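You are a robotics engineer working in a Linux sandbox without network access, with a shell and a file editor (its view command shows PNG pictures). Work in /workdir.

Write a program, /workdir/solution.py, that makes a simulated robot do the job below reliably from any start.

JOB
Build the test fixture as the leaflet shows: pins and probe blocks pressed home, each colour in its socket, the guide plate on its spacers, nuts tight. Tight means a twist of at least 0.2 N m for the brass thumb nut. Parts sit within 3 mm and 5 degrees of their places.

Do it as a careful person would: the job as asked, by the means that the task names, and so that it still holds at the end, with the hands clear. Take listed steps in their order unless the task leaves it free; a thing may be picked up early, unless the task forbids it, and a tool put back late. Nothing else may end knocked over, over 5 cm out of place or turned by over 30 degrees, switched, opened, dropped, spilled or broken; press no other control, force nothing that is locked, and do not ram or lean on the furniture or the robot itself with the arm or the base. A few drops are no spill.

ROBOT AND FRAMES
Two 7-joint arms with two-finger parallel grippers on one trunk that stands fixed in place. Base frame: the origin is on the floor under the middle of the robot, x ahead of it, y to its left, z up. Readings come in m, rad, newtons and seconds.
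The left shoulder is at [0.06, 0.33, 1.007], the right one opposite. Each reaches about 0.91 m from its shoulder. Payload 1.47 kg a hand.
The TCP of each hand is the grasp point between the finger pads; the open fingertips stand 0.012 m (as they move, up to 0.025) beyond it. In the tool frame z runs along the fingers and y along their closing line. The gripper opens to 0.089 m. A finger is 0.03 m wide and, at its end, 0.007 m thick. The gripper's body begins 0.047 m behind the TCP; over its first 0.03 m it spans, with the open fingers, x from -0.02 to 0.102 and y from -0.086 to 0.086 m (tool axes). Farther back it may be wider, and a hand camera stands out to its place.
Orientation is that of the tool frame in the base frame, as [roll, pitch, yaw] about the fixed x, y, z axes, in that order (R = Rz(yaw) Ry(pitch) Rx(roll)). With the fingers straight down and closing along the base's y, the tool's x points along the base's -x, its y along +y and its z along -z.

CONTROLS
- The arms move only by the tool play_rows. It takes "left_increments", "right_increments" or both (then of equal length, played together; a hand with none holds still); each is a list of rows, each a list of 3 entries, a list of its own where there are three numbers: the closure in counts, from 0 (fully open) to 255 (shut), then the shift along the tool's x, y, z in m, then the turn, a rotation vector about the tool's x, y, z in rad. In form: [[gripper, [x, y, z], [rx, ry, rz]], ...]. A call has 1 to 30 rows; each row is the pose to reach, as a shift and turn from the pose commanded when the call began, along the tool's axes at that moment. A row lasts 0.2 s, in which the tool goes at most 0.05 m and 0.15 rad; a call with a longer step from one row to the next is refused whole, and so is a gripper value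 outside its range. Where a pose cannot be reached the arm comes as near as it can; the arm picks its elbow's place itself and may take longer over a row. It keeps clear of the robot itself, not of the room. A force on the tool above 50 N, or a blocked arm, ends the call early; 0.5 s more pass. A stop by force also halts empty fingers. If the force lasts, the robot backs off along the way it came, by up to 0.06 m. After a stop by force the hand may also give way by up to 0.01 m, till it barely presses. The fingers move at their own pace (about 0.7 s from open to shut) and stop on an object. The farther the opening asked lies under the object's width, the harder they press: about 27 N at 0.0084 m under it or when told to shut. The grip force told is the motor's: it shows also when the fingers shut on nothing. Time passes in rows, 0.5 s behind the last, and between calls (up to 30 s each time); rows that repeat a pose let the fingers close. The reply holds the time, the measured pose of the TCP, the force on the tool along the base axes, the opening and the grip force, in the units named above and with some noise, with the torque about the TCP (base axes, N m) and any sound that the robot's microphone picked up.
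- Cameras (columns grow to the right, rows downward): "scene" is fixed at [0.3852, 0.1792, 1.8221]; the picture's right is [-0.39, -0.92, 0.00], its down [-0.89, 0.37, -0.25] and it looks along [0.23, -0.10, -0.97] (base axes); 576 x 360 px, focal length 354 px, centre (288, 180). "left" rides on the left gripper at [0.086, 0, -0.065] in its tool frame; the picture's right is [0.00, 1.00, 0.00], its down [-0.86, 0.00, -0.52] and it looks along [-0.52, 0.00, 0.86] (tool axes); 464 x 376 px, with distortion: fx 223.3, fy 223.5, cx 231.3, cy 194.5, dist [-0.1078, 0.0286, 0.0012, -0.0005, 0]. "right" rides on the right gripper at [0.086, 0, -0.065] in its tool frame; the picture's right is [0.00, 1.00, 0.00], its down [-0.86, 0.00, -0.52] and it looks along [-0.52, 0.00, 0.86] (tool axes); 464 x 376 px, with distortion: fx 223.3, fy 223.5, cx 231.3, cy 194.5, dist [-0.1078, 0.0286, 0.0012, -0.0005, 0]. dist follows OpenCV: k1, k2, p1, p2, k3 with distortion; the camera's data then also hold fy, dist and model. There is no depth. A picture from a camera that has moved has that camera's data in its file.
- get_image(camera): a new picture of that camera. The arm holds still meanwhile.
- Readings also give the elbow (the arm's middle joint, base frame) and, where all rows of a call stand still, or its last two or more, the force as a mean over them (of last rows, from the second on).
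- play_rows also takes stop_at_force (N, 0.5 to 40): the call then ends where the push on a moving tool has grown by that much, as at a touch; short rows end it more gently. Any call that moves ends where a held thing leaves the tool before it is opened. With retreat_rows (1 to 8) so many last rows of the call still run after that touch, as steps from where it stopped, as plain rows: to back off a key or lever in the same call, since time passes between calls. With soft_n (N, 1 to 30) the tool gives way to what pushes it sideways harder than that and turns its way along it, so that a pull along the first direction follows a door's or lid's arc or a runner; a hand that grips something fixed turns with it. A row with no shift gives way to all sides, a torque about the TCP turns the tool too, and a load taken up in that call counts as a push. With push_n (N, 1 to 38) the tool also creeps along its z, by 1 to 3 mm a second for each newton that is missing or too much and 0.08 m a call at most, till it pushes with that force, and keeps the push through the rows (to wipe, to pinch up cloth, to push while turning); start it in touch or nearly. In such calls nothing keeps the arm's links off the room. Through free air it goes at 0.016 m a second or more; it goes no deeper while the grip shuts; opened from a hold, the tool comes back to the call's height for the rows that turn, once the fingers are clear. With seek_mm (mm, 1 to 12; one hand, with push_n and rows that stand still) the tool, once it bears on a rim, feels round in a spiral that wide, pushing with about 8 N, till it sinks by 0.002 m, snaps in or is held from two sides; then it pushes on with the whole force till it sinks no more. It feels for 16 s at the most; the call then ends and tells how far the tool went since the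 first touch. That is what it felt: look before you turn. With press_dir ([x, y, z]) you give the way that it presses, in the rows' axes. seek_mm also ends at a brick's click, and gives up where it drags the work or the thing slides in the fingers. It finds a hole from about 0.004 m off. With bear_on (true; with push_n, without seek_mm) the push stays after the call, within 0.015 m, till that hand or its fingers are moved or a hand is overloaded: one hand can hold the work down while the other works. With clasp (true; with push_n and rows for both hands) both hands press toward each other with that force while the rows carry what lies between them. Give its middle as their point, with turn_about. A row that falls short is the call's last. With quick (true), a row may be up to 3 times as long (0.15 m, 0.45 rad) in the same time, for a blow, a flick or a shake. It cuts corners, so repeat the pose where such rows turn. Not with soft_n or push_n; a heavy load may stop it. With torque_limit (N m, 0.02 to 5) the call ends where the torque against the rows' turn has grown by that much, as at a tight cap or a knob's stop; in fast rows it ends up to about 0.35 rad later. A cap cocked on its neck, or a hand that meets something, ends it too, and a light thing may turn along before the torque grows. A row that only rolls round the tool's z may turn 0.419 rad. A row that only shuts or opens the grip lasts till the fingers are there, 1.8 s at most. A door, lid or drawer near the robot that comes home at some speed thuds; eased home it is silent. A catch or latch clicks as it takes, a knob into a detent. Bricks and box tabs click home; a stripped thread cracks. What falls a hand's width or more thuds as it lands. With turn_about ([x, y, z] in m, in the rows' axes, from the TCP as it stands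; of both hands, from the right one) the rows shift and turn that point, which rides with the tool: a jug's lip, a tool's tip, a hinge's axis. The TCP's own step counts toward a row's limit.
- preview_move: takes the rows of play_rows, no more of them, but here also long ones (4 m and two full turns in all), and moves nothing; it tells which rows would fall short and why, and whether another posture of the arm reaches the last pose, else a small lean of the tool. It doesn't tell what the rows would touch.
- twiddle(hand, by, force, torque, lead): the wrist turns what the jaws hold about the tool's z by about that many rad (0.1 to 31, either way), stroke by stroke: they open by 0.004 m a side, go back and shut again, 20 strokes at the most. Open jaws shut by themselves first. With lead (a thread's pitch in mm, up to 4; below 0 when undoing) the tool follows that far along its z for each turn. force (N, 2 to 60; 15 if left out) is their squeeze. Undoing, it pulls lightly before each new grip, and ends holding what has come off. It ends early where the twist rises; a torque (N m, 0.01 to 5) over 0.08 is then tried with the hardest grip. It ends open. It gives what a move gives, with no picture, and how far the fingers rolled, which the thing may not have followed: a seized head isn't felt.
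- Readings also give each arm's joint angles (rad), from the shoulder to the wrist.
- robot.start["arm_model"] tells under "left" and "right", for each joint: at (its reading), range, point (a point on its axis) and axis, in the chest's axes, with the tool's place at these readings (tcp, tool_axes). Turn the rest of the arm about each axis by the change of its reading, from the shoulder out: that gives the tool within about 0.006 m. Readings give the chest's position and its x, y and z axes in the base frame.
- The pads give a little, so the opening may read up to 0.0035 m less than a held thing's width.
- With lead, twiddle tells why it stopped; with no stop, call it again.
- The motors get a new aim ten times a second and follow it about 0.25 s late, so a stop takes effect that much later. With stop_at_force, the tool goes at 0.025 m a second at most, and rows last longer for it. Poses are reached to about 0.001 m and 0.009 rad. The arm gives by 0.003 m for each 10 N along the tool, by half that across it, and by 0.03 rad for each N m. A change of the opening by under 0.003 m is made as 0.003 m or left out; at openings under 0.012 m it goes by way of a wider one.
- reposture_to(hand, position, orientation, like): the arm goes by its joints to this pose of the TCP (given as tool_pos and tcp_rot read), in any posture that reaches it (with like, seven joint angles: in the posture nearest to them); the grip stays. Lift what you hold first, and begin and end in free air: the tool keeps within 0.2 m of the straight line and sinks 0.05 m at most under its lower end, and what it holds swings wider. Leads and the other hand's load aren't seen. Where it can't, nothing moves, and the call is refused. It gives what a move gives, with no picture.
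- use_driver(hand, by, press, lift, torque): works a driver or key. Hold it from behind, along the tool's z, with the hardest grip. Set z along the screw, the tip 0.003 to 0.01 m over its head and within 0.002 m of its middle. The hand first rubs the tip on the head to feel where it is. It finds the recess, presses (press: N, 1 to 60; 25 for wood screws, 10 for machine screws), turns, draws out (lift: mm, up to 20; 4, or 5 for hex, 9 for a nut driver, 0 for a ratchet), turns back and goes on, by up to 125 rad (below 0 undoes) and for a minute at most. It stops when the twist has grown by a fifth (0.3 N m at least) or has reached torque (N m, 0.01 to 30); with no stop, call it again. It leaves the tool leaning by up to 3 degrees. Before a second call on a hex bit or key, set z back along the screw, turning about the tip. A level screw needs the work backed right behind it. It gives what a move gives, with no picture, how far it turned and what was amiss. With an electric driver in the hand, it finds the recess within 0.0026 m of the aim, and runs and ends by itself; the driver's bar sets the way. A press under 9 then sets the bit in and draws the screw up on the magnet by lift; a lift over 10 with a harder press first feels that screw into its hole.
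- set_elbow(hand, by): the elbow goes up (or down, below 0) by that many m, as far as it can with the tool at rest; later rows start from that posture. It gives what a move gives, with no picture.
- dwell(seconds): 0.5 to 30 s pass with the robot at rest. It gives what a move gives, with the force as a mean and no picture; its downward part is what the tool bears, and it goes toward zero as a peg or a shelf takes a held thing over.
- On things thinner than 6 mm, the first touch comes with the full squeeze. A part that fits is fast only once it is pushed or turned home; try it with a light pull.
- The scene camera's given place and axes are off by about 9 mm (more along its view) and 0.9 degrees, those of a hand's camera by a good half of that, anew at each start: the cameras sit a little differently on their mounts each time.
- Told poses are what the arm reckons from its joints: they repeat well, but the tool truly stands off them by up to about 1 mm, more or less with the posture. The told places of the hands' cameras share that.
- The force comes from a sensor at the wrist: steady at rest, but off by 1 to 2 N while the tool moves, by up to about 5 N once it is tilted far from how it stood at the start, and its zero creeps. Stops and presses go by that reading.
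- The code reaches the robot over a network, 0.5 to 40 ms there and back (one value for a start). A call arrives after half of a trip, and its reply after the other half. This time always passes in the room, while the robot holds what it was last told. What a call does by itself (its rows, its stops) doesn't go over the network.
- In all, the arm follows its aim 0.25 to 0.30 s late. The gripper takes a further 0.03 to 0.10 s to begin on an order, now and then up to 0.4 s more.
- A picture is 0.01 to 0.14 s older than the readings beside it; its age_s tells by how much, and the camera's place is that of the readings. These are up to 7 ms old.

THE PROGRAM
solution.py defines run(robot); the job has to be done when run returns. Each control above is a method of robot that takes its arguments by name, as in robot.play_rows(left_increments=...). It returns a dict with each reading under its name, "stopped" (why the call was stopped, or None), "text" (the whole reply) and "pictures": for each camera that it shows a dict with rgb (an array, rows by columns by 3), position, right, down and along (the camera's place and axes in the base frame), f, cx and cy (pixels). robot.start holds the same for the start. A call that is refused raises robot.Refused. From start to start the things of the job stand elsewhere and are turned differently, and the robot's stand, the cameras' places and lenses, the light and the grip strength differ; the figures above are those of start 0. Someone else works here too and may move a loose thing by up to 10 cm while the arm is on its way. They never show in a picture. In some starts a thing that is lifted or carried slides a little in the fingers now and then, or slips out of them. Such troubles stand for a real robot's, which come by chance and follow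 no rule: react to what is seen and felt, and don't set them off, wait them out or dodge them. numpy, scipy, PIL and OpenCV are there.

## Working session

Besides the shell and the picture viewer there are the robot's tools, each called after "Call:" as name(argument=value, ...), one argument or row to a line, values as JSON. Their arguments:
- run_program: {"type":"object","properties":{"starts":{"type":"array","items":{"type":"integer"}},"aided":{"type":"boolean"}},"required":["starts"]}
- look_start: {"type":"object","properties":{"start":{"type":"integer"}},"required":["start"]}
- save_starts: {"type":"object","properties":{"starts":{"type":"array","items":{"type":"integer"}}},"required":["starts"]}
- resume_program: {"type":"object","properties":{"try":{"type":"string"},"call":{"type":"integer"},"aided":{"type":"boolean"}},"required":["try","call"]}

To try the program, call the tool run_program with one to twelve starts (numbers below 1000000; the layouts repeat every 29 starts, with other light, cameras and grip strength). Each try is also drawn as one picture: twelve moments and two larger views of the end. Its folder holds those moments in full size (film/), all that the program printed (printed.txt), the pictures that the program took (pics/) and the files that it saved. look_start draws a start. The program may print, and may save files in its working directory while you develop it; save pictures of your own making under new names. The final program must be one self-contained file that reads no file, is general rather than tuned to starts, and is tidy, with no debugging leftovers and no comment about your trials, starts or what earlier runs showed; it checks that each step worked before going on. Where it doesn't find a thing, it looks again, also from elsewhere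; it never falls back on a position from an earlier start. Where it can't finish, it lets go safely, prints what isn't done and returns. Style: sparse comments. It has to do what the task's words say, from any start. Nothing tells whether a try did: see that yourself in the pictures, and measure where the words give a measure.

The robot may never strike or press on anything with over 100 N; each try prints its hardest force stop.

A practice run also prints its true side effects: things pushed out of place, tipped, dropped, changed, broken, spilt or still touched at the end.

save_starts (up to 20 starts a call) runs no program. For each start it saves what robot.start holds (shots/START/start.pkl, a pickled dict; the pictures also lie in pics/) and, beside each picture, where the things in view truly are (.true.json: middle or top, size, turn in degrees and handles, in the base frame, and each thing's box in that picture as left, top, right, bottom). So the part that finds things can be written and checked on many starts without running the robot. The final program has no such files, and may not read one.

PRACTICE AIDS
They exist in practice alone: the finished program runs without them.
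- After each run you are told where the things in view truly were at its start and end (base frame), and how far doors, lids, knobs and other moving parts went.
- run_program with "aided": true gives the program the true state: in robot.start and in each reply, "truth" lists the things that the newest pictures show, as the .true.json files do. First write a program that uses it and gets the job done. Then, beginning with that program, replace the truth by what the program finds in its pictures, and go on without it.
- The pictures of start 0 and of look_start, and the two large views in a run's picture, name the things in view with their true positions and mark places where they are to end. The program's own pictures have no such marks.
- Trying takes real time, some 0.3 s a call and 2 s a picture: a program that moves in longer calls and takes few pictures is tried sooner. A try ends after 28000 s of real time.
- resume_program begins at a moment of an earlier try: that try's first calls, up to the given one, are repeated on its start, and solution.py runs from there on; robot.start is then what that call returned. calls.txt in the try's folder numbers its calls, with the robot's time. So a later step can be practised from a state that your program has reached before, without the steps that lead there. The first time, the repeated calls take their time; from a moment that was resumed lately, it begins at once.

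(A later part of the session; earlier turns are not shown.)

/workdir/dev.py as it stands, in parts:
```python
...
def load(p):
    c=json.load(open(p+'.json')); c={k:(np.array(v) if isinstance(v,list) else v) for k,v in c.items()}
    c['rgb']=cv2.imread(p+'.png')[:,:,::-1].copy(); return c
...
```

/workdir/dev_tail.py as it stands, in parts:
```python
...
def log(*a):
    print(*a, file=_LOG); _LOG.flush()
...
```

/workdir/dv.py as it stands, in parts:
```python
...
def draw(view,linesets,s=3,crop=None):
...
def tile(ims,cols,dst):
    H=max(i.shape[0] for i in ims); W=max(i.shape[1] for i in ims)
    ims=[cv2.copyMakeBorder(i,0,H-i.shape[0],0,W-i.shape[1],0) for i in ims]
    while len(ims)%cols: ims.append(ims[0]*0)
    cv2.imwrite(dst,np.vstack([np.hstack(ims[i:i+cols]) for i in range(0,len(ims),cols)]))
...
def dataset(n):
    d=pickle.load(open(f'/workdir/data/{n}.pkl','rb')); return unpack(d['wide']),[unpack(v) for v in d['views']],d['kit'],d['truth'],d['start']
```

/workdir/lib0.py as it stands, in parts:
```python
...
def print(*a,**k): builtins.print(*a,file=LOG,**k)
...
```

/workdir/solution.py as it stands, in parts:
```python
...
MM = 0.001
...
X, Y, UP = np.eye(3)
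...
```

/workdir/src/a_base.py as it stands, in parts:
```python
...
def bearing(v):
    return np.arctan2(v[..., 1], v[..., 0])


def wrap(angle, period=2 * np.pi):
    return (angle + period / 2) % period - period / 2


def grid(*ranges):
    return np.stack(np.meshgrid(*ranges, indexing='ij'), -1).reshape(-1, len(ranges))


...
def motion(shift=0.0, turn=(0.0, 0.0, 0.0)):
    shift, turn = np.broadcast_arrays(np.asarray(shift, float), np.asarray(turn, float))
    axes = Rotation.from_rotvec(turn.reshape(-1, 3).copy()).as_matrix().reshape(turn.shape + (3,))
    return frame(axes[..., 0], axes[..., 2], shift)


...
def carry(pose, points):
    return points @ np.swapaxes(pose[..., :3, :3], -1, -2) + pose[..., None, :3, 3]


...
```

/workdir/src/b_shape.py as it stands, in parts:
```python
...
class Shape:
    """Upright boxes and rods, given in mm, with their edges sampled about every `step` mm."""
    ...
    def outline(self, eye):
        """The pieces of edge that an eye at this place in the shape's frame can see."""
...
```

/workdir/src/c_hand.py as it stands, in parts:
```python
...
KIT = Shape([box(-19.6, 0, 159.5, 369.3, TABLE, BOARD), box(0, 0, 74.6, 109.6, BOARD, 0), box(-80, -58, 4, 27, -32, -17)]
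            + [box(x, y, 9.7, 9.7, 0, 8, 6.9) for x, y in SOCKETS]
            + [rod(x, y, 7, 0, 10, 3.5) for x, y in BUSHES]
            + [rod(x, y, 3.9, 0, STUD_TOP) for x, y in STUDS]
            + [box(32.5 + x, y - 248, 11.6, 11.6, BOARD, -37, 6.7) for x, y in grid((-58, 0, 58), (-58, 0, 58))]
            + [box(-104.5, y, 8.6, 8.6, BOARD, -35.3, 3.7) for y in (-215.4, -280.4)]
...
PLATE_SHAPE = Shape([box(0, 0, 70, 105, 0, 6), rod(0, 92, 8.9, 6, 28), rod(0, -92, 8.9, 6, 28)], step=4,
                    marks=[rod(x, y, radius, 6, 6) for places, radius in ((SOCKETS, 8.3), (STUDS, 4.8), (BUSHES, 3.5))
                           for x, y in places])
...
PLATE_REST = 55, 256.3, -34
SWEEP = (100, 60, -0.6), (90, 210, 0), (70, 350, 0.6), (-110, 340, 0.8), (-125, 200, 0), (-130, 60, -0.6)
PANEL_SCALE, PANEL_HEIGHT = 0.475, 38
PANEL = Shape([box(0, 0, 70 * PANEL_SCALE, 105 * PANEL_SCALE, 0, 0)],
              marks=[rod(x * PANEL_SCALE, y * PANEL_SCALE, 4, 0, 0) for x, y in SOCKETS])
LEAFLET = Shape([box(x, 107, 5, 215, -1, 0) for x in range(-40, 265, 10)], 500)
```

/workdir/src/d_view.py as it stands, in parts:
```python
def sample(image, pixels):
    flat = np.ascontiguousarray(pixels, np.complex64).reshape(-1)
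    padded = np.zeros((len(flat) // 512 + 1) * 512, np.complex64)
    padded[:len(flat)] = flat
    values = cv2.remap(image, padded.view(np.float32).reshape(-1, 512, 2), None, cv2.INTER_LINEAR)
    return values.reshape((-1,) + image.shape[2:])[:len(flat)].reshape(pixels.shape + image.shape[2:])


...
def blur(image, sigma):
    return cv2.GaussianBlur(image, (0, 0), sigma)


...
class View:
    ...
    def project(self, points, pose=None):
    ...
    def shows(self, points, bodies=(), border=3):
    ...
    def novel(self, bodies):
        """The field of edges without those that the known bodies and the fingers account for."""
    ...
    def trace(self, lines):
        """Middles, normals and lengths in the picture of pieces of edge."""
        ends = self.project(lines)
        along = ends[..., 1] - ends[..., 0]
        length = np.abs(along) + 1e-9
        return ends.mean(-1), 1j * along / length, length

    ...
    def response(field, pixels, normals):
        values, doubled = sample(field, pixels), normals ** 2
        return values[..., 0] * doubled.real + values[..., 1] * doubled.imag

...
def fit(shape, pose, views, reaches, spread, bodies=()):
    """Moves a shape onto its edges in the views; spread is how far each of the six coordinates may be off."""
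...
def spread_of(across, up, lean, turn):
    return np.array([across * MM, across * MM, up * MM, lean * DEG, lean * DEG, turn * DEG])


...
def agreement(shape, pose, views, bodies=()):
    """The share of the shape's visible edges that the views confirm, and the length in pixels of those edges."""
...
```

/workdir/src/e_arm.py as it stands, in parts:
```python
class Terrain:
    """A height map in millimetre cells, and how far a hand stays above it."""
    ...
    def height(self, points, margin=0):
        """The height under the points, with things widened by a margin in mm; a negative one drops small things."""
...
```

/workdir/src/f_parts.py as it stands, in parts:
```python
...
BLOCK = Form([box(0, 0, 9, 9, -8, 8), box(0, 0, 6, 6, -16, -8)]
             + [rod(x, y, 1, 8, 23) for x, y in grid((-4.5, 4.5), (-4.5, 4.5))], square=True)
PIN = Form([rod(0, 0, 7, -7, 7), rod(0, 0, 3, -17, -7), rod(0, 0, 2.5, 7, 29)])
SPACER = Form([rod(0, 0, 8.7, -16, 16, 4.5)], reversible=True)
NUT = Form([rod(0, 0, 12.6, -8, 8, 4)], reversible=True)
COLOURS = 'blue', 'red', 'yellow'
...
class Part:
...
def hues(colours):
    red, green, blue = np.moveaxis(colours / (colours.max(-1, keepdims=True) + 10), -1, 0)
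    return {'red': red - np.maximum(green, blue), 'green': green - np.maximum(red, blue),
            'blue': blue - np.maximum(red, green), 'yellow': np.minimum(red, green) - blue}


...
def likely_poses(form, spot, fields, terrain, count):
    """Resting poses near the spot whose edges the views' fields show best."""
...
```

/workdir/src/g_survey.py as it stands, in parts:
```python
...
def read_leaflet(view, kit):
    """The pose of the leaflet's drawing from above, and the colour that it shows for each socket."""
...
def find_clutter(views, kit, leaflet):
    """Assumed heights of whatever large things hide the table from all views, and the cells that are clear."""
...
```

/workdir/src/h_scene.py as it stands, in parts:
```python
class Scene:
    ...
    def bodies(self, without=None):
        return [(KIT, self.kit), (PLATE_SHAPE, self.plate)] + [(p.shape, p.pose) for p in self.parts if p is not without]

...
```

```bash
cd /workdir && cat >> src/f_parts.py <<'E'


def named(form, pose, views):
    """What a part of this form is called, going by its colour; None where the colour rules it out."""
    inside = carry(pose, grid(*[(-0.55, 0, 0.55)] * 3) * form.half)
    colours = np.concatenate([sample(view.rgb, view.project(inside)) for view in views])
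    tones = {name: np.median(tone) for name, tone in hues(colours).items()}
    colour = max(COLOURS, key=tones.get)
    if form is BLOCK:
        return colour + ' block' if tones[colour] > 0.25 else None
    if form is NUT:
        return 'nut' if tones['yellow'] > 0.15 else None
    return None if tones[colour] > 0.3 else 'pin' if form is PIN else 'spacer'


def identify(spot, fields, terrain, bodies, forms):
    """The part that explains most of the unaccounted edges near the spot, and how well it does."""
    views = sorted((v for v in fields if v.shows(spot[None] + 4 * MM * UP, bodies[:2], 12)[0]),
                   key=lambda view: np.linalg.norm(view.eye - spot))[:4]
    wide = [(view, blur(fields[view], 0.4 / np.linalg.norm(view.eye - spot))) for view in views]
    best = 0, 0, None
    for form in forms if views else ():
        for guess in likely_poses(form, spot, wide, terrain, 4):
            if not named(form, guess, views):
                continue
            pose = fit(form.shape, guess, views, (3, 2, 1, 1), spread_of(3, 2, 10, 10), bodies)
            share, length = agreement(form.shape, pose, views, bodies)
            name, merit = named(form, pose, views), (share - 0.25) * length
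            log(f'      {name} {share:.2f} {length:.0f} {merit:.0f}')
            if name and merit > best[0]:
                best = merit, share, Part(name, pose, views)
    return best[1:]


def unexplained(fields, points, bodies):
    """For each point, how much the unaccounted edges over it look like a small thing rather than a line."""
    total, weights = 0.0, 0.1
    for view, field in fields.items():
        strength = np.linalg.norm(field, axis=-1)
        knots = blur(strength ** 2, 4) - np.linalg.norm(blur(field * strength[..., None], 4), axis=-1)
        weight = view.shows(points, bodies, 8) * (0.25 / np.linalg.norm(points - view.eye, axis=1)) ** 4
        total, weights = total + weight * sample(knots, view.project(points)), weights + weight
    return total / weights
E
cat > p4.py <<'E'
from dv import *
import dv,sys
dv.log=lambda *a:None
def crop(v,c,lines):
    p=v.project(c); return draw(v,lines,2,(p.real-28,p.imag-28,p.real+28,p.imag+28))[:112,:112].copy()
def tpose(t,part):
    return np.array(t['centre'])
def go(n):
    wide,views,K,tr,st=dataset(n); t0=time.time()
    L=next(r for v in views[::-1] if (r:=read_leaflet(v,K)))[0]
    c,clear=find_clutter([wide]+views,K,L); views=views[:16]
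    B=[(KIT,K),(PLATE_SHAPE,K@motion(np.array(PLATE_REST)*MM))]; T=Terrain(K,B)
    fields={v:v.novel(B) for v in views}
    pts=np.c_[np.argwhere(clear)*CELL+T.origin,np.zeros(int(clear.sum()))]; d=pts-K[:3,3]; pts=pts[(d[:,0]<.28)&(abs(d[:,1])<.52)]
    pts[:,2]=T.height(pts,-20)+10*MM
    blockers=[(Shape(KIT.prisms[1:2],50),K),(Shape(PLATE_SHAPE.prisms[:1],50),B[1][1])]
    m=unexplained(fields,pts,blockers); out=[]; rows=[]
    while m.max()>.05:
        s=pts[m.argmax()]; pk=m.max()
        share,part=identify(s,fields,T,B,(BLOCK,PIN,SPACER,NUT))
        m[np.linalg.norm(pts-s,axis=1)<.02]=0
        txt=''
        if part:
            cen=carry(part.pose,np.array([[0,0,(part.form.head-part.form.foot)/2]]))[0]
            t=min(tr,key=lambda t:np.linalg.norm(cen-t['centre'])); e=(cen-t['centre'])*1e3
            tilt=np.degrees(np.arccos(part.pose[2,2])); yaw=np.degrees(bearing(part.pose[:3,2]))
            ok=np.linalg.norm(e)<15
            txt=f"{part.name} {share:.2f} "+(f"{t['name'][:8]} e={e} tilt {tilt:.0f}/{t['tilt']} dyaw {wrap(yaw-t['yaw']-180,360):.0f}" if ok else f'-- tilt {tilt:.0f}')
            if share>.4:
                m[np.linalg.norm(pts-cen,axis=1)<.024]=0
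                if ok: t['found']=t.get('found',0)+1
            out.append((pk,share,part.name,part.pose,t if ok else None))
        rows.append(f"{n} {pk:.2f} {((s-K[:3,3])*1e3).round()} {txt}")
    rows.append(f"missing {[t for t in tr if t.get('found')!=1 and 'plate' not in t['name']]} time {time.time()-t0:.0f}")
    pickle.dump(out,open(f'data/p{n}.pkl','wb')); return rows
if __name__=='__main__':
    for n in sys.argv[1:]: print('\n'.join(go(int(n))))
E
export OMP_NUM_THREADS=1; python3 p4.py 3 > v/3.txt & python3 p4.py 9 > v/9.txt; wait; cat v/3.txt v/9.txt
```

```text
3 0.54 [-198.   48.  -44.] nut 0.81 -- tilt 7
3 0.54 [ 158. -328.  -44.] yellow block 0.45 yellow p e=[ 0.68 -0.42 -0.27] tilt 89/90 dyaw -2
3 0.51 [ -90. -352.  -36.] red block 0.42 red prob e=[-0.5   0.31 -0.27] tilt 88/90 dyaw 0
3 0.48 [-162.  -32.  -36.] nut 0.49 -- tilt 100
3 0.48 [-162.   32.  -36.] nut 0.46 -- tilt 98
3 0.48 [-202. -124.  -44.] blue block 0.39 blue pro e=[ 0.78  0.79 -0.49] tilt 76/76 dyaw -87
3 0.48 [-102. -180.  -36.] red block 0.37 red prob e=[-0.63  0.88 -0.54] tilt 87/90 dyaw 5
3 0.46 [-186.  364.  -44.] spacer 0.62 white sp e=[ 0.46 -0.16  0.13] tilt 1/0 dyaw -159
3 0.45 [-162.   -4.  -36.] nut 0.45 -- tilt 99
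3 0.44 [-198.   -8.  -44.] nut 0.55 -- tilt 64
3 0.43 [-46. 144. -36.] yellow block 0.43 yellow p e=[0.59 0.39 0.05] tilt 88/90 dyaw 1
3 0.42 [-122.   20.  -36.] blue block 0.44 blue pro e=[ 0.23  0.24 -0.13] tilt 90/90 dyaw -1
3 0.41 [-198.  116.  -44.] nut 0.52 -- tilt 4
3 0.40 [-110. -160.  -36.] red block 0.41 red prob e=[-0.6   0.32  0.07] tilt 86/90 dyaw 1
3 0.38 [-154.  324.  -36.] spacer 0.66 white sp e=[ 0.16 -0.06  0.45] tilt 2/0 dyaw 152
3 0.38 [ 118. -212.  -36.] yellow block 0.47 yellow p e=[0.88 0.34 0.01] tilt 88/90 dyaw 3
3 0.37 [126. 116. -36.] spacer 0.83 white sp e=[0.17 0.4  0.7 ] tilt 2/0 dyaw -177
3 0.37 [ 122. -148.  -36.] blue block 0.40 blue pro e=[0.5  0.24 0.06] tilt 89/90 dyaw -44
3 0.36 [-198. -100.  -44.] blue block 0.34 blue pro e=[ 0.69  2.24 -1.18] tilt 83/76 dyaw -88
3 0.35 [  98. -164.  -36.] red block 0.36 red prob e=[0.92 0.36 0.16] tilt 90/90 dyaw -3
3 0.34 [-154.  176.  -36.] spacer 0.70 white sp e=[ 0.15  0.2  -0.18] tilt 1/0 dyaw -36
3 0.34 [ 190. -136.  -44.] spacer 0.38 -- tilt 110
3 0.34 [-166.  288.  -36.] nut 0.82 -- tilt 7
3 0.32 [-206.  360.  -44.] spacer 0.27 -- tilt 73
3 0.31 [ 66. 416. -44.] 
3 0.30 [ 118. -168.  -36.] spacer 0.36 -- tilt 110
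3 0.29 [-206. -156.  -44.] pin 0.38 tooling  e=[ 0.05  0.91 -0.43] tilt 92/90 dyaw 92
3 0.28 [-210. -176.  -44.] spacer 0.38 -- tilt 105
3 0.27 [ 150. -132.  -44.] 
3 0.27 [  90. -428.  -44.] 
3 0.24 [-206.  232.  -44.] spacer 0.33 -- tilt 109
3 0.21 [-206. -208.  -44.] spacer 0.34 -- tilt 108
3 0.21 [-162.   60.  -36.] nut 0.48 -- tilt 100
3 0.21 [ -38. -368.  -36.] pin 0.40 tooling  e=[-0.72  0.   -0.1 ] tilt 95/90 dyaw 100
3 0.20 [ 66. -60.  10.] 
3 0.20 [66. 60. 10.] 
3 0.19 [274. -60. -44.] 
3 0.18 [-198.   72.  -44.] spacer 0.28 -- tilt 75
3 0.18 [278. -40. -44.] 
3 0.18 [-190.  384.  -44.] spacer 0.54 white sp e=[-2.79  3.08  1.58] tilt 17/0 dyaw -139
3 0.17 [-194.  152.  -44.] spacer 0.25 -- tilt 85
3 0.16 [ -58. -364.  -36.] pin 0.32 tooling  e=[0.44 4.34 2.85] tilt 76/90 dyaw 100
3 0.16 [  78. -504.  -44.] spacer 0.39 -- tilt 101
3 0.16 [-70.  60.  10.] 
3 0.15 [-38. 172. -36.] nut 0.33 yellow p e=[ 0.9  12.48  7.65] tilt 73/90 dyaw 107
3 0.15 [-70. -60.  10.] 
3 0.15 [ 150. -236.  -44.] spacer 0.25 -- tilt 97
3 0.14 [-178.  -16.  -36.] spacer 0.28 -- tilt 107
3 0.14 [-210.   24.  -44.] 
3 0.14 [-106. -324.  -36.] 
3 0.14 [-206. -296.  -44.] 
3 0.13 [-154.  352.  -36.] spacer 0.34 white sp e=[ 7.37 -0.35  0.98] tilt 19/0 dyaw 88
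3 0.13 [ 178. -352.  -44.] nut 0.48 yellow p e=[ 4.83 -8.33 -0.41] tilt 2/90 dyaw -136
3 0.13 [-190. -140.  -44.] pin 0.34 tooling  e=[ 1.55  0.84 -0.7 ] tilt 91/90 dyaw 85
3 0.12 [-162.  -60.  -36.] nut 0.51 -- tilt 98
3 0.12 [-102. -200.  -36.] spacer 0.26 red prob e=[ -0.21 -13.21   4.02] tilt 64/90 dyaw 160
3 0.12 [-94.  28. -36.] 
3 0.12 [ 142. -152.  -44.] blue block 0.42 blue pro e=[0.37 0.16 0.1 ] tilt 89/90 dyaw -44
3 0.11 [  78. -168.  -36.] 
3 0.11 [  86. -480.  -44.] spacer 0.42 -- tilt 98
3 0.11 [-178.  112.  -36.] nut 0.49 -- tilt 44
3 0.11 [134. 136. -36.] spacer 0.31 -- tilt 110
3 0.11 [-198.   96.  -44.] spacer 0.31 -- tilt 113
3 0.11 [-178. -100.  -36.] 
3 0.10 [-210.  328.  -44.] spacer 0.27 -- tilt 102
3 0.10 [-94.   4. -36.] blue block 0.33 blue pro e=[ 3.51 -0.24 -0.17] tilt 106/90 dyaw -0
3 0.10 [-210.  -80.  -44.] spacer 0.27 -- tilt 100
3 0.10 [ 106. -184.  -36.] red block 0.26 red prob e=[-0.   -2.87  4.8 ] tilt 92/90 dyaw -2
3 0.09 [-206.  -56.  -44.] 
3 0.09 [130.  92. -36.] spacer 0.37 white sp e=[  3.26 -12.71   2.43] tilt 47/0 dyaw 48
3 0.09 [-182. -120.  -44.] blue block 0.36 blue pro e=[ 1.54  0.06 -0.25] tilt 74/76 dyaw -83
3 0.09 [ 138. -320.  -36.] 
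3 0.08 [-210.  208.  -44.] spacer 0.34 -- tilt 104
3 0.08 [-50. 124. -36.] nut 0.27 -- tilt 94
3 0.08 [-186.  404.  -44.] 
3 0.08 [-190.  300.  -44.] nut 0.31 -- tilt 113
3 0.08 [-146.  304.  -36.] 
3 0.08 [-150.  144.  -36.] 
3 0.08 [-154.  196.  -36.] 
3 0.07 [-190.  276.  -44.] spacer 0.30 -- tilt 113
3 0.07 [-174.  172.  -36.] spacer 0.39 white sp e=[-9.25 -5.78  1.55] tilt 42/0 dyaw 34
3 0.07 [ -18. -368.  -36.] 
3 0.07 [ 114. -244.  -36.] 
3 0.07 [-194.  -28.  -44.] spacer 0.28 -- tilt 92
3 0.07 [-178.   72.  -36.] spacer 0.28 -- tilt 68
3 0.07 [-174.  144.  -36.] nut 0.36 -- tilt 28
3 0.06 [-174.  316.  -36.] spacer 0.42 white sp e=[-11.85  -0.98   1.34] tilt 44/0 dyaw -163
3 0.06 [ -90. -372.  -44.] 
3 0.06 [-210.  188.  -44.] spacer 0.36 -- tilt 74
3 0.06 [ 142. -204.  -44.] nut 0.36 yellow p e=[-1.44  8.54  2.97] tilt 20/90 dyaw -35
3 0.06 [-210. -260.  -44.] 
3 0.06 [-214. -228.  -44.] 
3 0.06 [-210.  380.  -44.] spacer 0.28 -- tilt 89
3 0.06 [34. 60. 10.] 
3 0.05 [ 86. -68. -36.] 
3 0.05 [ 134. -252.  -36.] spacer 0.25 -- tilt 112
3 0.05 [-74.   8.  10.] spacer 0.28 -- tilt 15
3 0.05 [-10. -60.  10.] 
3 0.05 [-214.  -24.  -44.] spacer 0.28 -- tilt 99
3 0.05 [-154.  268.  -36.] nut 0.43 -- tilt 23
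3 0.05 [-190. -168.  -44.] 
3 0.05 [-210.  256.  -44.] 
3 0.05 [-170.  388.  -44.] spacer 0.31 white sp e=[-1.68  7.93 -4.38] tilt 15/0 dyaw 176
3 0.05 [-210. -316.  -44.] spacer 0.25 -- tilt 96
missing [{'name': 'white spacer', 'centre': [0.421, 0.296, 0.774], 'size': [0.017, 0.017, 0.032], 'yaw': -85.0, 'tilt': 0, 'foot_top_z': [0.758, 0.79], 'found': 2}, {'name': 'white spacer', 'centre': [0.446, 0.257, 0.774], 'size': [0.017, 0.017, 0.032], 'yaw': -14.0, 'tilt': 0, 'foot_top_z': [0.758, 0.79], 'found': 2}, {'name': 'blue probe block', 'centre': [0.397, -0.189, 0.762], 'size': [0.018, 0.018, 0.039], 'yaw': 176.0, 'tilt': 76, 'foot_top_z': [0.748, 0.775]}, {'name': 'red probe block', 'centre': [0.694, -0.238, 0.767], 'size': [0.018, 0.018, 0.039], 'yaw': -14.0, 'tilt': 90, 'foot_top_z': [0.758, 0.776]}, {'name': 'yellow probe block', 'centre': [0.756, -0.402, 0.759], 'size': [0.018, 0.018, 0.039], 'yaw': -40.0, 'tilt': 90, 'foot_top_z': [0.75, 0.768], 'found': 2}, {'name': 'tooling pin', 'centre': [0.389, -0.223, 0.757], 'size': [0.014, 0.014, 0.046], 'yaw': -6.0, 'tilt': 90, 'foot_top_z': [0.748, 0.766]}, {'name': 'tooling pin', 'centre': [0.555, -0.439, 0.765], 'size': [0.014, 0.014, 0.046], 'yaw': 79.0, 'tilt': 90, 'foot_top_z': [0.758, 0.772]}] time 203
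9 0.51 [-122.  120.  -36.] spacer 0.28 -- tilt 89
9 0.49 [-194.    4.  -44.] nut 0.78 -- tilt 4
9 0.49 [-194.   36.  -44.] yellow block 0.46 yellow p e=[ 0.33  0.44 -0.36] tilt 88/90 dyaw 1
9 0.49 [-162.  -32.  -36.] nut 0.49 -- tilt 101
9 0.48 [-162.   -4.  -36.] nut 0.57 -- tilt 97
9 0.48 [-198. -300.  -44.] blue block 0.35 blue pro e=[-0.38  0.62 -1.5 ] tilt 94/90 dyaw -93
9 0.47 [-138.   32.  -36.] nut 0.80 -- tilt 2
9 0.47 [ -78. -252.  -36.] red block 0.43 red prob e=[ 0.25 -0.51 -0.3 ] tilt 88/90 dyaw -1
9 0.47 [-166.   20.  -36.] nut 0.56 -- tilt 92
9 0.47 [-122. -100.  -36.] nut 0.82 -- tilt 5
9 0.46 [-202.  132.  -44.] spacer 0.73 white sp e=[-0.17 -0.16 -0.2 ] tilt 1/0 dyaw -90
9 0.45 [-150. -172.  -36.] yellow block 0.39 yellow p e=[ 0.37 -0.23 -0.78] tilt 87/90 dyaw -1
9 0.45 [ 126. -156.  -36.] blue block 0.37 blue pro e=[1.14 0.28 0.34] tilt 89/90 dyaw 7
9 0.44 [-134.  268.  -36.] spacer 0.69 white sp e=[ 0.09 -0.32 -0.  ] tilt 1/0 dyaw 179
9 0.44 [  62. -152.  -36.] yellow block 0.40 yellow p e=[-0.59 -0.7   0.12] tilt 89/90 dyaw -0
9 0.44 [-158.  304.  -36.] spacer 0.65 white sp e=[ 0.15 -0.41  0.15] tilt 1/0 dyaw 149
9 0.43 [ -34. -352.  -36.] red block 0.39 red prob e=[ 0.64 -0.28 -0.14] tilt 87/90 dyaw -1
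9 0.40 [-166.   52.  -36.] nut 0.42 -- tilt 95
9 0.39 [  14. -152.  -36.] red block 0.45 red prob e=[-0.2   0.59  0.27] tilt 88/90 dyaw 2
9 0.39 [-194. -276.  -44.] blue block 0.37 blue pro e=[ 0.11  1.2  -0.41] tilt 92/90 dyaw -92
9 0.38 [ 66. 416. -44.] 
9 0.34 [  58. -312.  -36.] 
9 0.34 [-198.   68.  -44.] nut 0.36 yellow p e=[-5.16 12.59  4.28] tilt 112/90 dyaw 94
9 0.31 [-50. 268. -36.] spacer 0.75 white sp e=[ 0.14 -0.35  0.58] tilt 0/0 dyaw 67
9 0.30 [ -10. -348.  -36.] red block 0.39 red prob e=[ 0.62 -0.41 -0.16] tilt 88/90 dyaw -0
9 0.29 [-190. -240.  -44.] blue block 0.31 blue pro e=[-0.38 -1.56  2.73] tilt 74/90 dyaw -90
9 0.29 [  22. -376.  -44.] 
9 0.29 [ 238. -160.  -44.] 
9 0.28 [ 242. -140.  -44.] 
9 0.28 [182. 176. -44.] spacer 0.31 -- tilt 91
9 0.27 [-162. -192.  -36.] yellow block 0.39 yellow p e=[ 0.37 -0.15 -0.48] tilt 88/90 dyaw -1
9 0.25 [ 222. -240.  -44.] spacer 0.27 -- tilt 84
9 0.24 [-170. -216.  -36.] blue block 0.38 blue pro e=[ 0.06  1.32 -0.25] tilt 90/90 dyaw -95
9 0.24 [ 278. -124.  -44.] 
9 0.23 [  90. -428.  -44.] 
9 0.22 [-206.  104.  -44.] spacer 0.34 white sp e=[ -7.26 -10.19   1.59] tilt 45/0 dyaw -14
9 0.21 [ -62. -280.  -36.] 
9 0.21 [ 150. -156.  -44.] blue block 0.37 blue pro e=[1.14 0.28 0.34] tilt 89/90 dyaw 7
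9 0.20 [-214. -284.  -44.] spacer 0.27 -- tilt 85
9 0.19 [ 66. -60.  10.] 
9 0.19 [-206.  340.  -44.] spacer 0.33 -- tilt 73
9 0.18 [  14. -396.  -44.] 
9 0.18 [66. 60. 10.] 
9 0.18 [ -14. -328.  -36.] 
9 0.18 [-70. -64.  10.] 
9 0.18 [-198.  -20.  -44.] spacer 0.26 -- tilt 93
9 0.18 [-110.  104.  -36.] spacer 0.28 -- tilt 91
9 0.17 [-154.  272.  -36.] spacer 0.32 white sp e=[  1.18 -12.66   1.53] tilt 45/0 dyaw -85
9 0.17 [ 278. -144.  -44.] 
9 0.17 [-210. -172.  -44.] spacer 0.33 -- tilt 106
9 0.17 [-210.  216.  -44.] spacer 0.31 -- tilt 77
9 0.17 [ -14. -136.  -36.] 
9 0.16 [  78. -308.  -36.] 
9 0.16 [ 258. -160.  -44.] 
9 0.15 [-70.  60.  10.] nut 0.25 -- tilt 90
9 0.15 [-194. -320.  -44.] spacer 0.26 -- tilt 90
9 0.15 [-46. 240. -36.] spacer 0.30 white sp e=[  5.66 -10.7    2.73] tilt 43/0 dyaw -100
9 0.14 [  30. -164.  -36.] nut 0.31 yellow p e=[-11.12  -2.18   4.57] tilt 105/90 dyaw -5
9 0.14 [-138. -156.  -36.] 
9 0.14 [-194. -220.  -44.] blue block 0.37 blue pro e=[-1.31  1.01 -0.01] tilt 88/90 dyaw -98
9 0.14 [-134.  288.  -36.] 
9 0.13 [-162.  -60.  -36.] nut 0.49 -- tilt 102
9 0.13 [-102.  124.  -36.] nut 0.75 -- tilt 9
9 0.13 [-198.  152.  -44.] 
9 0.13 [ 138. -176.  -36.] 
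9 0.13 [-126.  240.  -36.] 
9 0.13 [-210. -112.  -44.] spacer 0.32 -- tilt 78
9 0.12 [-210.  -88.  -44.] spacer 0.32 -- tilt 78
9 0.12 [-210.  -64.  -44.] 
9 0.12 [-210. -152.  -44.] spacer 0.31 -- tilt 106
9 0.12 [-210.  312.  -44.] spacer 0.36 -- tilt 103
9 0.11 [-62. 284. -36.] 
9 0.11 [ -34. -332.  -36.] red block 0.30 red prob e=[-0.32  2.34 -0.14] tilt 94/90 dyaw 1
9 0.11 [-178.   68.  -36.] 
9 0.11 [ 222. -144.  -44.] 
9 0.10 [ 114. -172.  -36.] nut 0.29 blue pro e=[-11.65  -3.16   2.66] tilt 88/90 dyaw 176
9 0.10 [278. 212. -44.] spacer 0.27 -- tilt 79
9 0.10 [-186.  108.  -44.] spacer 0.49 white sp e=[ 0.83 -5.62 -0.43] tilt 18/0 dyaw 28
9 0.10 [-210. -264.  -44.] 
9 0.10 [ 58. 436. -44.] 
9 0.10 [ 278. -164.  -44.] 
9 0.10 [126. 144. -36.] 
9 0.10 [-202. -488.  -44.] 
9 0.09 [-210.   20.  -44.] 
9 0.09 [-178. -300.  -36.] 
9 0.09 [  34. -140.  -36.] nut 0.47 yellow p e=[-8.47  0.48  4.21] tilt 96/90 dyaw 85
9 0.09 [ 222. -172.  -44.] 
9 0.09 [-170. -240.  -36.] blue block 0.39 blue pro e=[-0.32  0.51 -0.21] tilt 89/90 dyaw -93
9 0.09 [22. 56. 10.] 
9 0.08 [-214.   48.  -44.] 
9 0.08 [  22. -356.  -36.] 
9 0.08 [-142.    4.  -36.] spacer 0.36 -- tilt 97
9 0.08 [-110. -124.  -36.] nut 0.41 -- tilt 3
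9 0.08 [-10. 140. -36.] 
9 0.08 [  78. -500.  -44.] spacer 0.37 -- tilt 95
9 0.08 [ -86. -280.  -36.] 
9 0.08 [-210.  -44.  -44.] spacer 0.29 -- tilt 79
9 0.08 [  78. -140.  -36.] 
9 0.07 [-38. 284. -36.] 
9 0.07 [  46. -176.  -36.] 
9 0.07 [-214.   -4.  -44.] spacer 0.33 -- tilt 105
9 0.07 [ 138. -136.  -36.] 
9 0.07 [-174. -276.  -36.] spacer 0.26 -- tilt 10
9 0.07 [ -90. -236.  -36.] 
9 0.07 [-142.   56.  -36.] 
9 0.06 [-158.  324.  -36.] 
9 0.06 [  82. -160.  -36.] 
9 0.06 [-74. 256. -36.] spacer 0.40 white sp e=[-11.26  -0.02   2.04] tilt 40/0 dyaw 140
9 0.06 [-70. 324. -36.] 
9 0.06 [ 66. 396. -44.] 
9 0.06 [-114.   36.  -36.] 
9 0.06 [ -6. -60.  10.] 
9 0.06 [ 42. 472. -44.] 
9 0.06 [-210. -132.  -44.] spacer 0.31 -- tilt 105
9 0.05 [-122.    8.  -36.] nut 0.39 -- tilt 1
9 0.05 [-138. -188.  -36.] nut 0.31 yellow p e=[ 2.75 -2.99  2.66] tilt 89/90 dyaw -52
9 0.05 [ 62. 332. -18.] 
9 0.05 [-102.  -84.  -36.] nut 0.55 -- tilt 14
9 0.05 [ -46. -268.  -36.] 
9 0.05 [-18. -80.  10.] 
9 0.05 [-50. -20.  10.] 
9 0.05 [-210. -516.  -44.] spacer 0.30 -- tilt 96
9 0.05 [  98. -268.  -36.] 
9 0.05 [ -50. -248.  -36.] 
missing [{'name': 'white spacer', 'centre': [0.396, 0.108, 0.766], 'size': [0.017, 0.017, 0.032], 'yaw': -110.0, 'tilt': 0, 'foot_top_z': [0.75, 0.782], 'found': 2}, {'name': 'blue probe block', 'centre': [0.728, -0.178, 0.767], 'size': [0.018, 0.018, 0.039], 'yaw': 7.0, 'tilt': 90, 'foot_top_z': [0.758, 0.776]}, {'name': 'blue probe block', 'centre': [0.414, -0.25, 0.767], 'size': [0.018, 0.018, 0.039], 'yaw': 158.0, 'tilt': 90, 'foot_top_z': [0.758, 0.776]}, {'name': 'yellow probe block', 'centre': [0.441, -0.196, 0.767], 'size': [0.018, 0.018, 0.039], 'yaw': -132.0, 'tilt': 90, 'foot_top_z': [0.758, 0.776]}, {'name': 'blue probe block', 'centre': [0.397, -0.314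, 0.759], 'size': [0.018, 0.018, 0.039], 'yaw': 180.0, 'tilt': 90, 'foot_top_z': [0.75, 0.768]}, {'name': 'red probe block', 'centre': [0.568, -0.369, 0.767], 'size': [0.018, 0.018, 0.039], 'yaw': 29.0, 'tilt': 90, 'foot_top_z': [0.758, 0.776]}, {'name': 'yellow probe block', 'centre': [0.65, -0.172, 0.767], 'size': [0.018, 0.018, 0.039], 'yaw': -173.0, 'tilt': 90, 'foot_top_z': [0.758, 0.776], 'found': 2}, {'name': 'tooling pin', 'centre': [0.613, -0.402, 0.76], 'size': [0.014, 0.014, 0.046], 'yaw': -95.0, 'tilt': 113, 'foot_top_z': [0.744, 0.776]}, {'name': 'tooling pin', 'centre': [0.671, -0.33, 0.769], 'size': [0.014, 0.014, 0.046], 'yaw': 179.0, 'tilt': 74, 'foot_top_z': [0.755, 0.782]}] time 216
```

```bash
cd /workdir && sed -i 's/PANEL_SCALE, PANEL_HEIGHT = 0.475, 38/PANEL_SCALE, PANEL_HEIGHT = 0.456, 47/' src/c_hand.py && sed -i 's/for x in range(-40, 265, 10)/for x in range(-50, 255, 10)/' src/c_hand.py && cat > p5.py <<'E'
from dv import *
ims=[]
for n in (3,9):
    wide,views,K,tr,st=dataset(n); seen=[]
    for pk,share,name,pose,t in pickle.load(open(f'data/p{n}.pkl','rb')):
        if t is None or t['name'] in seen or name[:3] not in t['name'] or share<.37: continue
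        seen.append(t['name'])
        if 'red' in name and n==9: continue
        c=pose[:3,3]; S=FORMS[name].shape
        for v in sorted([v for v in views if v.shows(c[None]+[0,0,.005],[(KIT,K)],25)[0]],key=lambda v:np.linalg.norm(v.eye-c))[:2]:
            p=v.project(c); x,y=int(p.real)-24,int(p.imag)-24
            im=draw(v,[],5,(x,y,x+48,y+48)).copy()
            m,nn,l=v.trace(carry(pose,v.outline(S,pose))); r=v.response(v.soft,m,nn)
            for a,b in zip(m,r):
                q=(a-x-1j*y+.5+.5j)*5; cv2.circle(im,(int(q.real),int(q.imag)),1,(0,255,0) if b>.5 else (255,0,255) if b<0 else (0,0,0),-1)
            ims.append(im)
tile(ims,6,'v/a.png')
E
python3 p5.py
```

```text
(no output)
```

View /workdir/v/a.png

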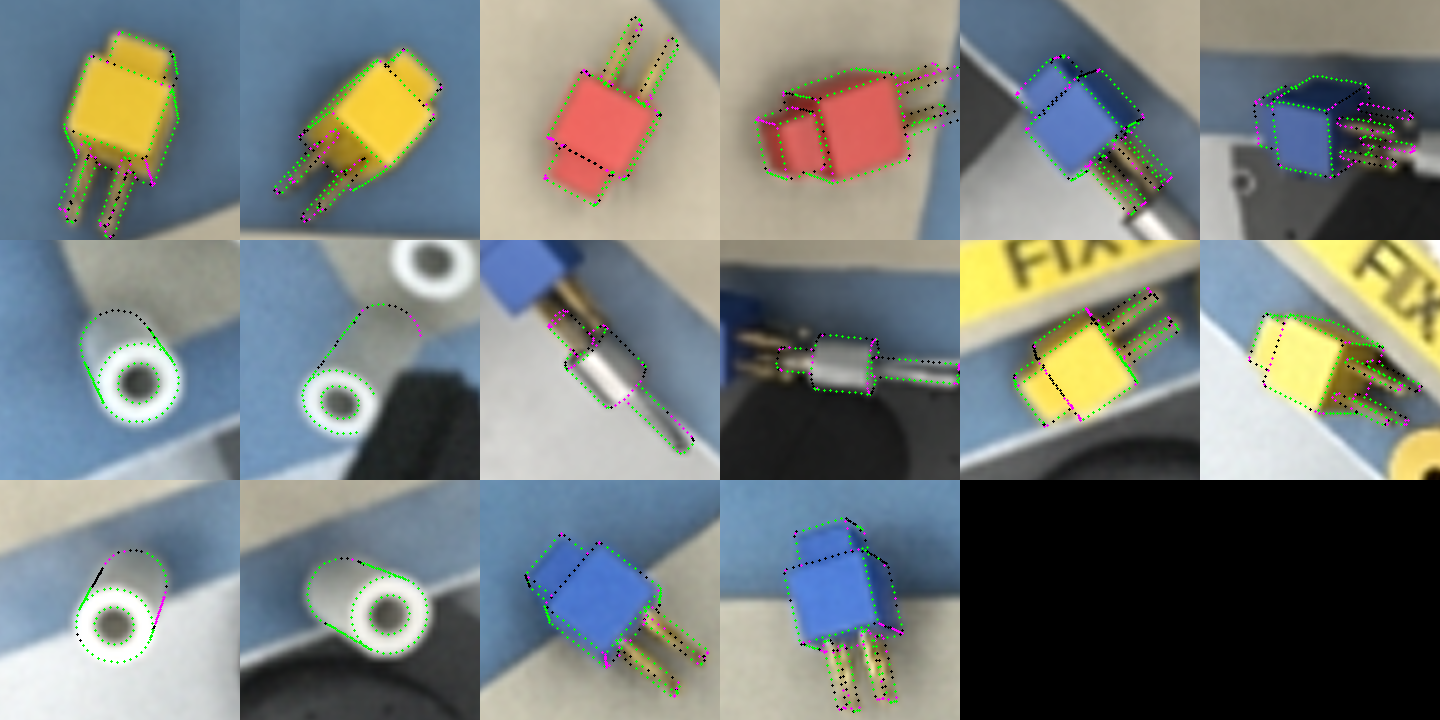

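```bash
cd /workdir && cat > p6.py <<'E'
from dv import *
wide,views,K,tr,st=dataset(9); views=views[:16]
B=[(KIT,K),(PLATE_SHAPE,K@motion(np.array(PLATE_REST)*MM))]; T=Terrain(K,B)
fields={v:v.novel(B) for v in views}; ims=[]
for s in([64,-312,-36],[22,-376,-44]):
    s=K[:3,3]+np.array(s)*MM
    vs=sorted((v for v in fields if v.shows(s[None]+4*MM*UP,B,12)[0]),key=lambda v:np.linalg.norm(v.eye-s))[:4]
    W=[(v,blur(fields[v],.4/np.linalg.norm(v.eye-s))) for v in vs]
    for g in likely_poses(PIN,s,W,T,2):
        p=fit(PIN.shape,g,vs,(3,2,1,1),spread_of(3,2,10,10),B)
        print((g-K)[:3,3]*1e3,g[:3,2],(p-K)[:3,3]*1e3,p[:3,2],agreement(PIN.shape,p,vs,B),named(PIN,p,vs))
        for v in vs[:3]:
            q=v.project(s); x,y=int(q.real)-24,int(q.imag)-24
            im=draw(v,[],5,(x,y,x+48,y+48)).copy()
            m,nn,l=v.trace(carry(p,v.outline(PIN.shape,p))); r=v.response(v.soft,m,nn)
            for a,b in zip(m,r):
                q=(a-x-1j*y+.5+.5j)*5; cv2.circle(im,(int(q.real),int(q.imag)),1,(0,255,0) if b>.5 else (255,0,255) if b<0 else (0,0,0),-1)
            ims.append(im)
tile(ims,6,'v/a.png')
E
python3 p6.py
```

```text
[  67.   -306.    -28.37] [-0.91  0.24  0.34] [  66.72 -305.66  -28.56] [-0.93  0.21  0.31] (np.float64(0.1225561666513411), np.float64(585.4467745044641)) pin
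[  52. -318.  -34.] [1. 0. 0.] [  53.36 -317.41  -33.17] [ 1.    0.05 -0.03] (np.float64(0.14950088820801363), np.float64(594.0724119822255)) pin
[  22.   -376.    -41.73] [-0.24 -0.91 -0.34] [  22.23 -376.6   -42.63] [-0.26 -0.89 -0.38] (np.float64(0.2429721288794742), np.float64(548.4795368974225)) pin
[  22. -379.  -43.] [-0.26 -0.97  0.  ] [  22.   -378.68  -43.34] [-0.25 -0.97 -0.01] (np.float64(0.17673435495025425), np.float64(569.3392547588749)) pin
```

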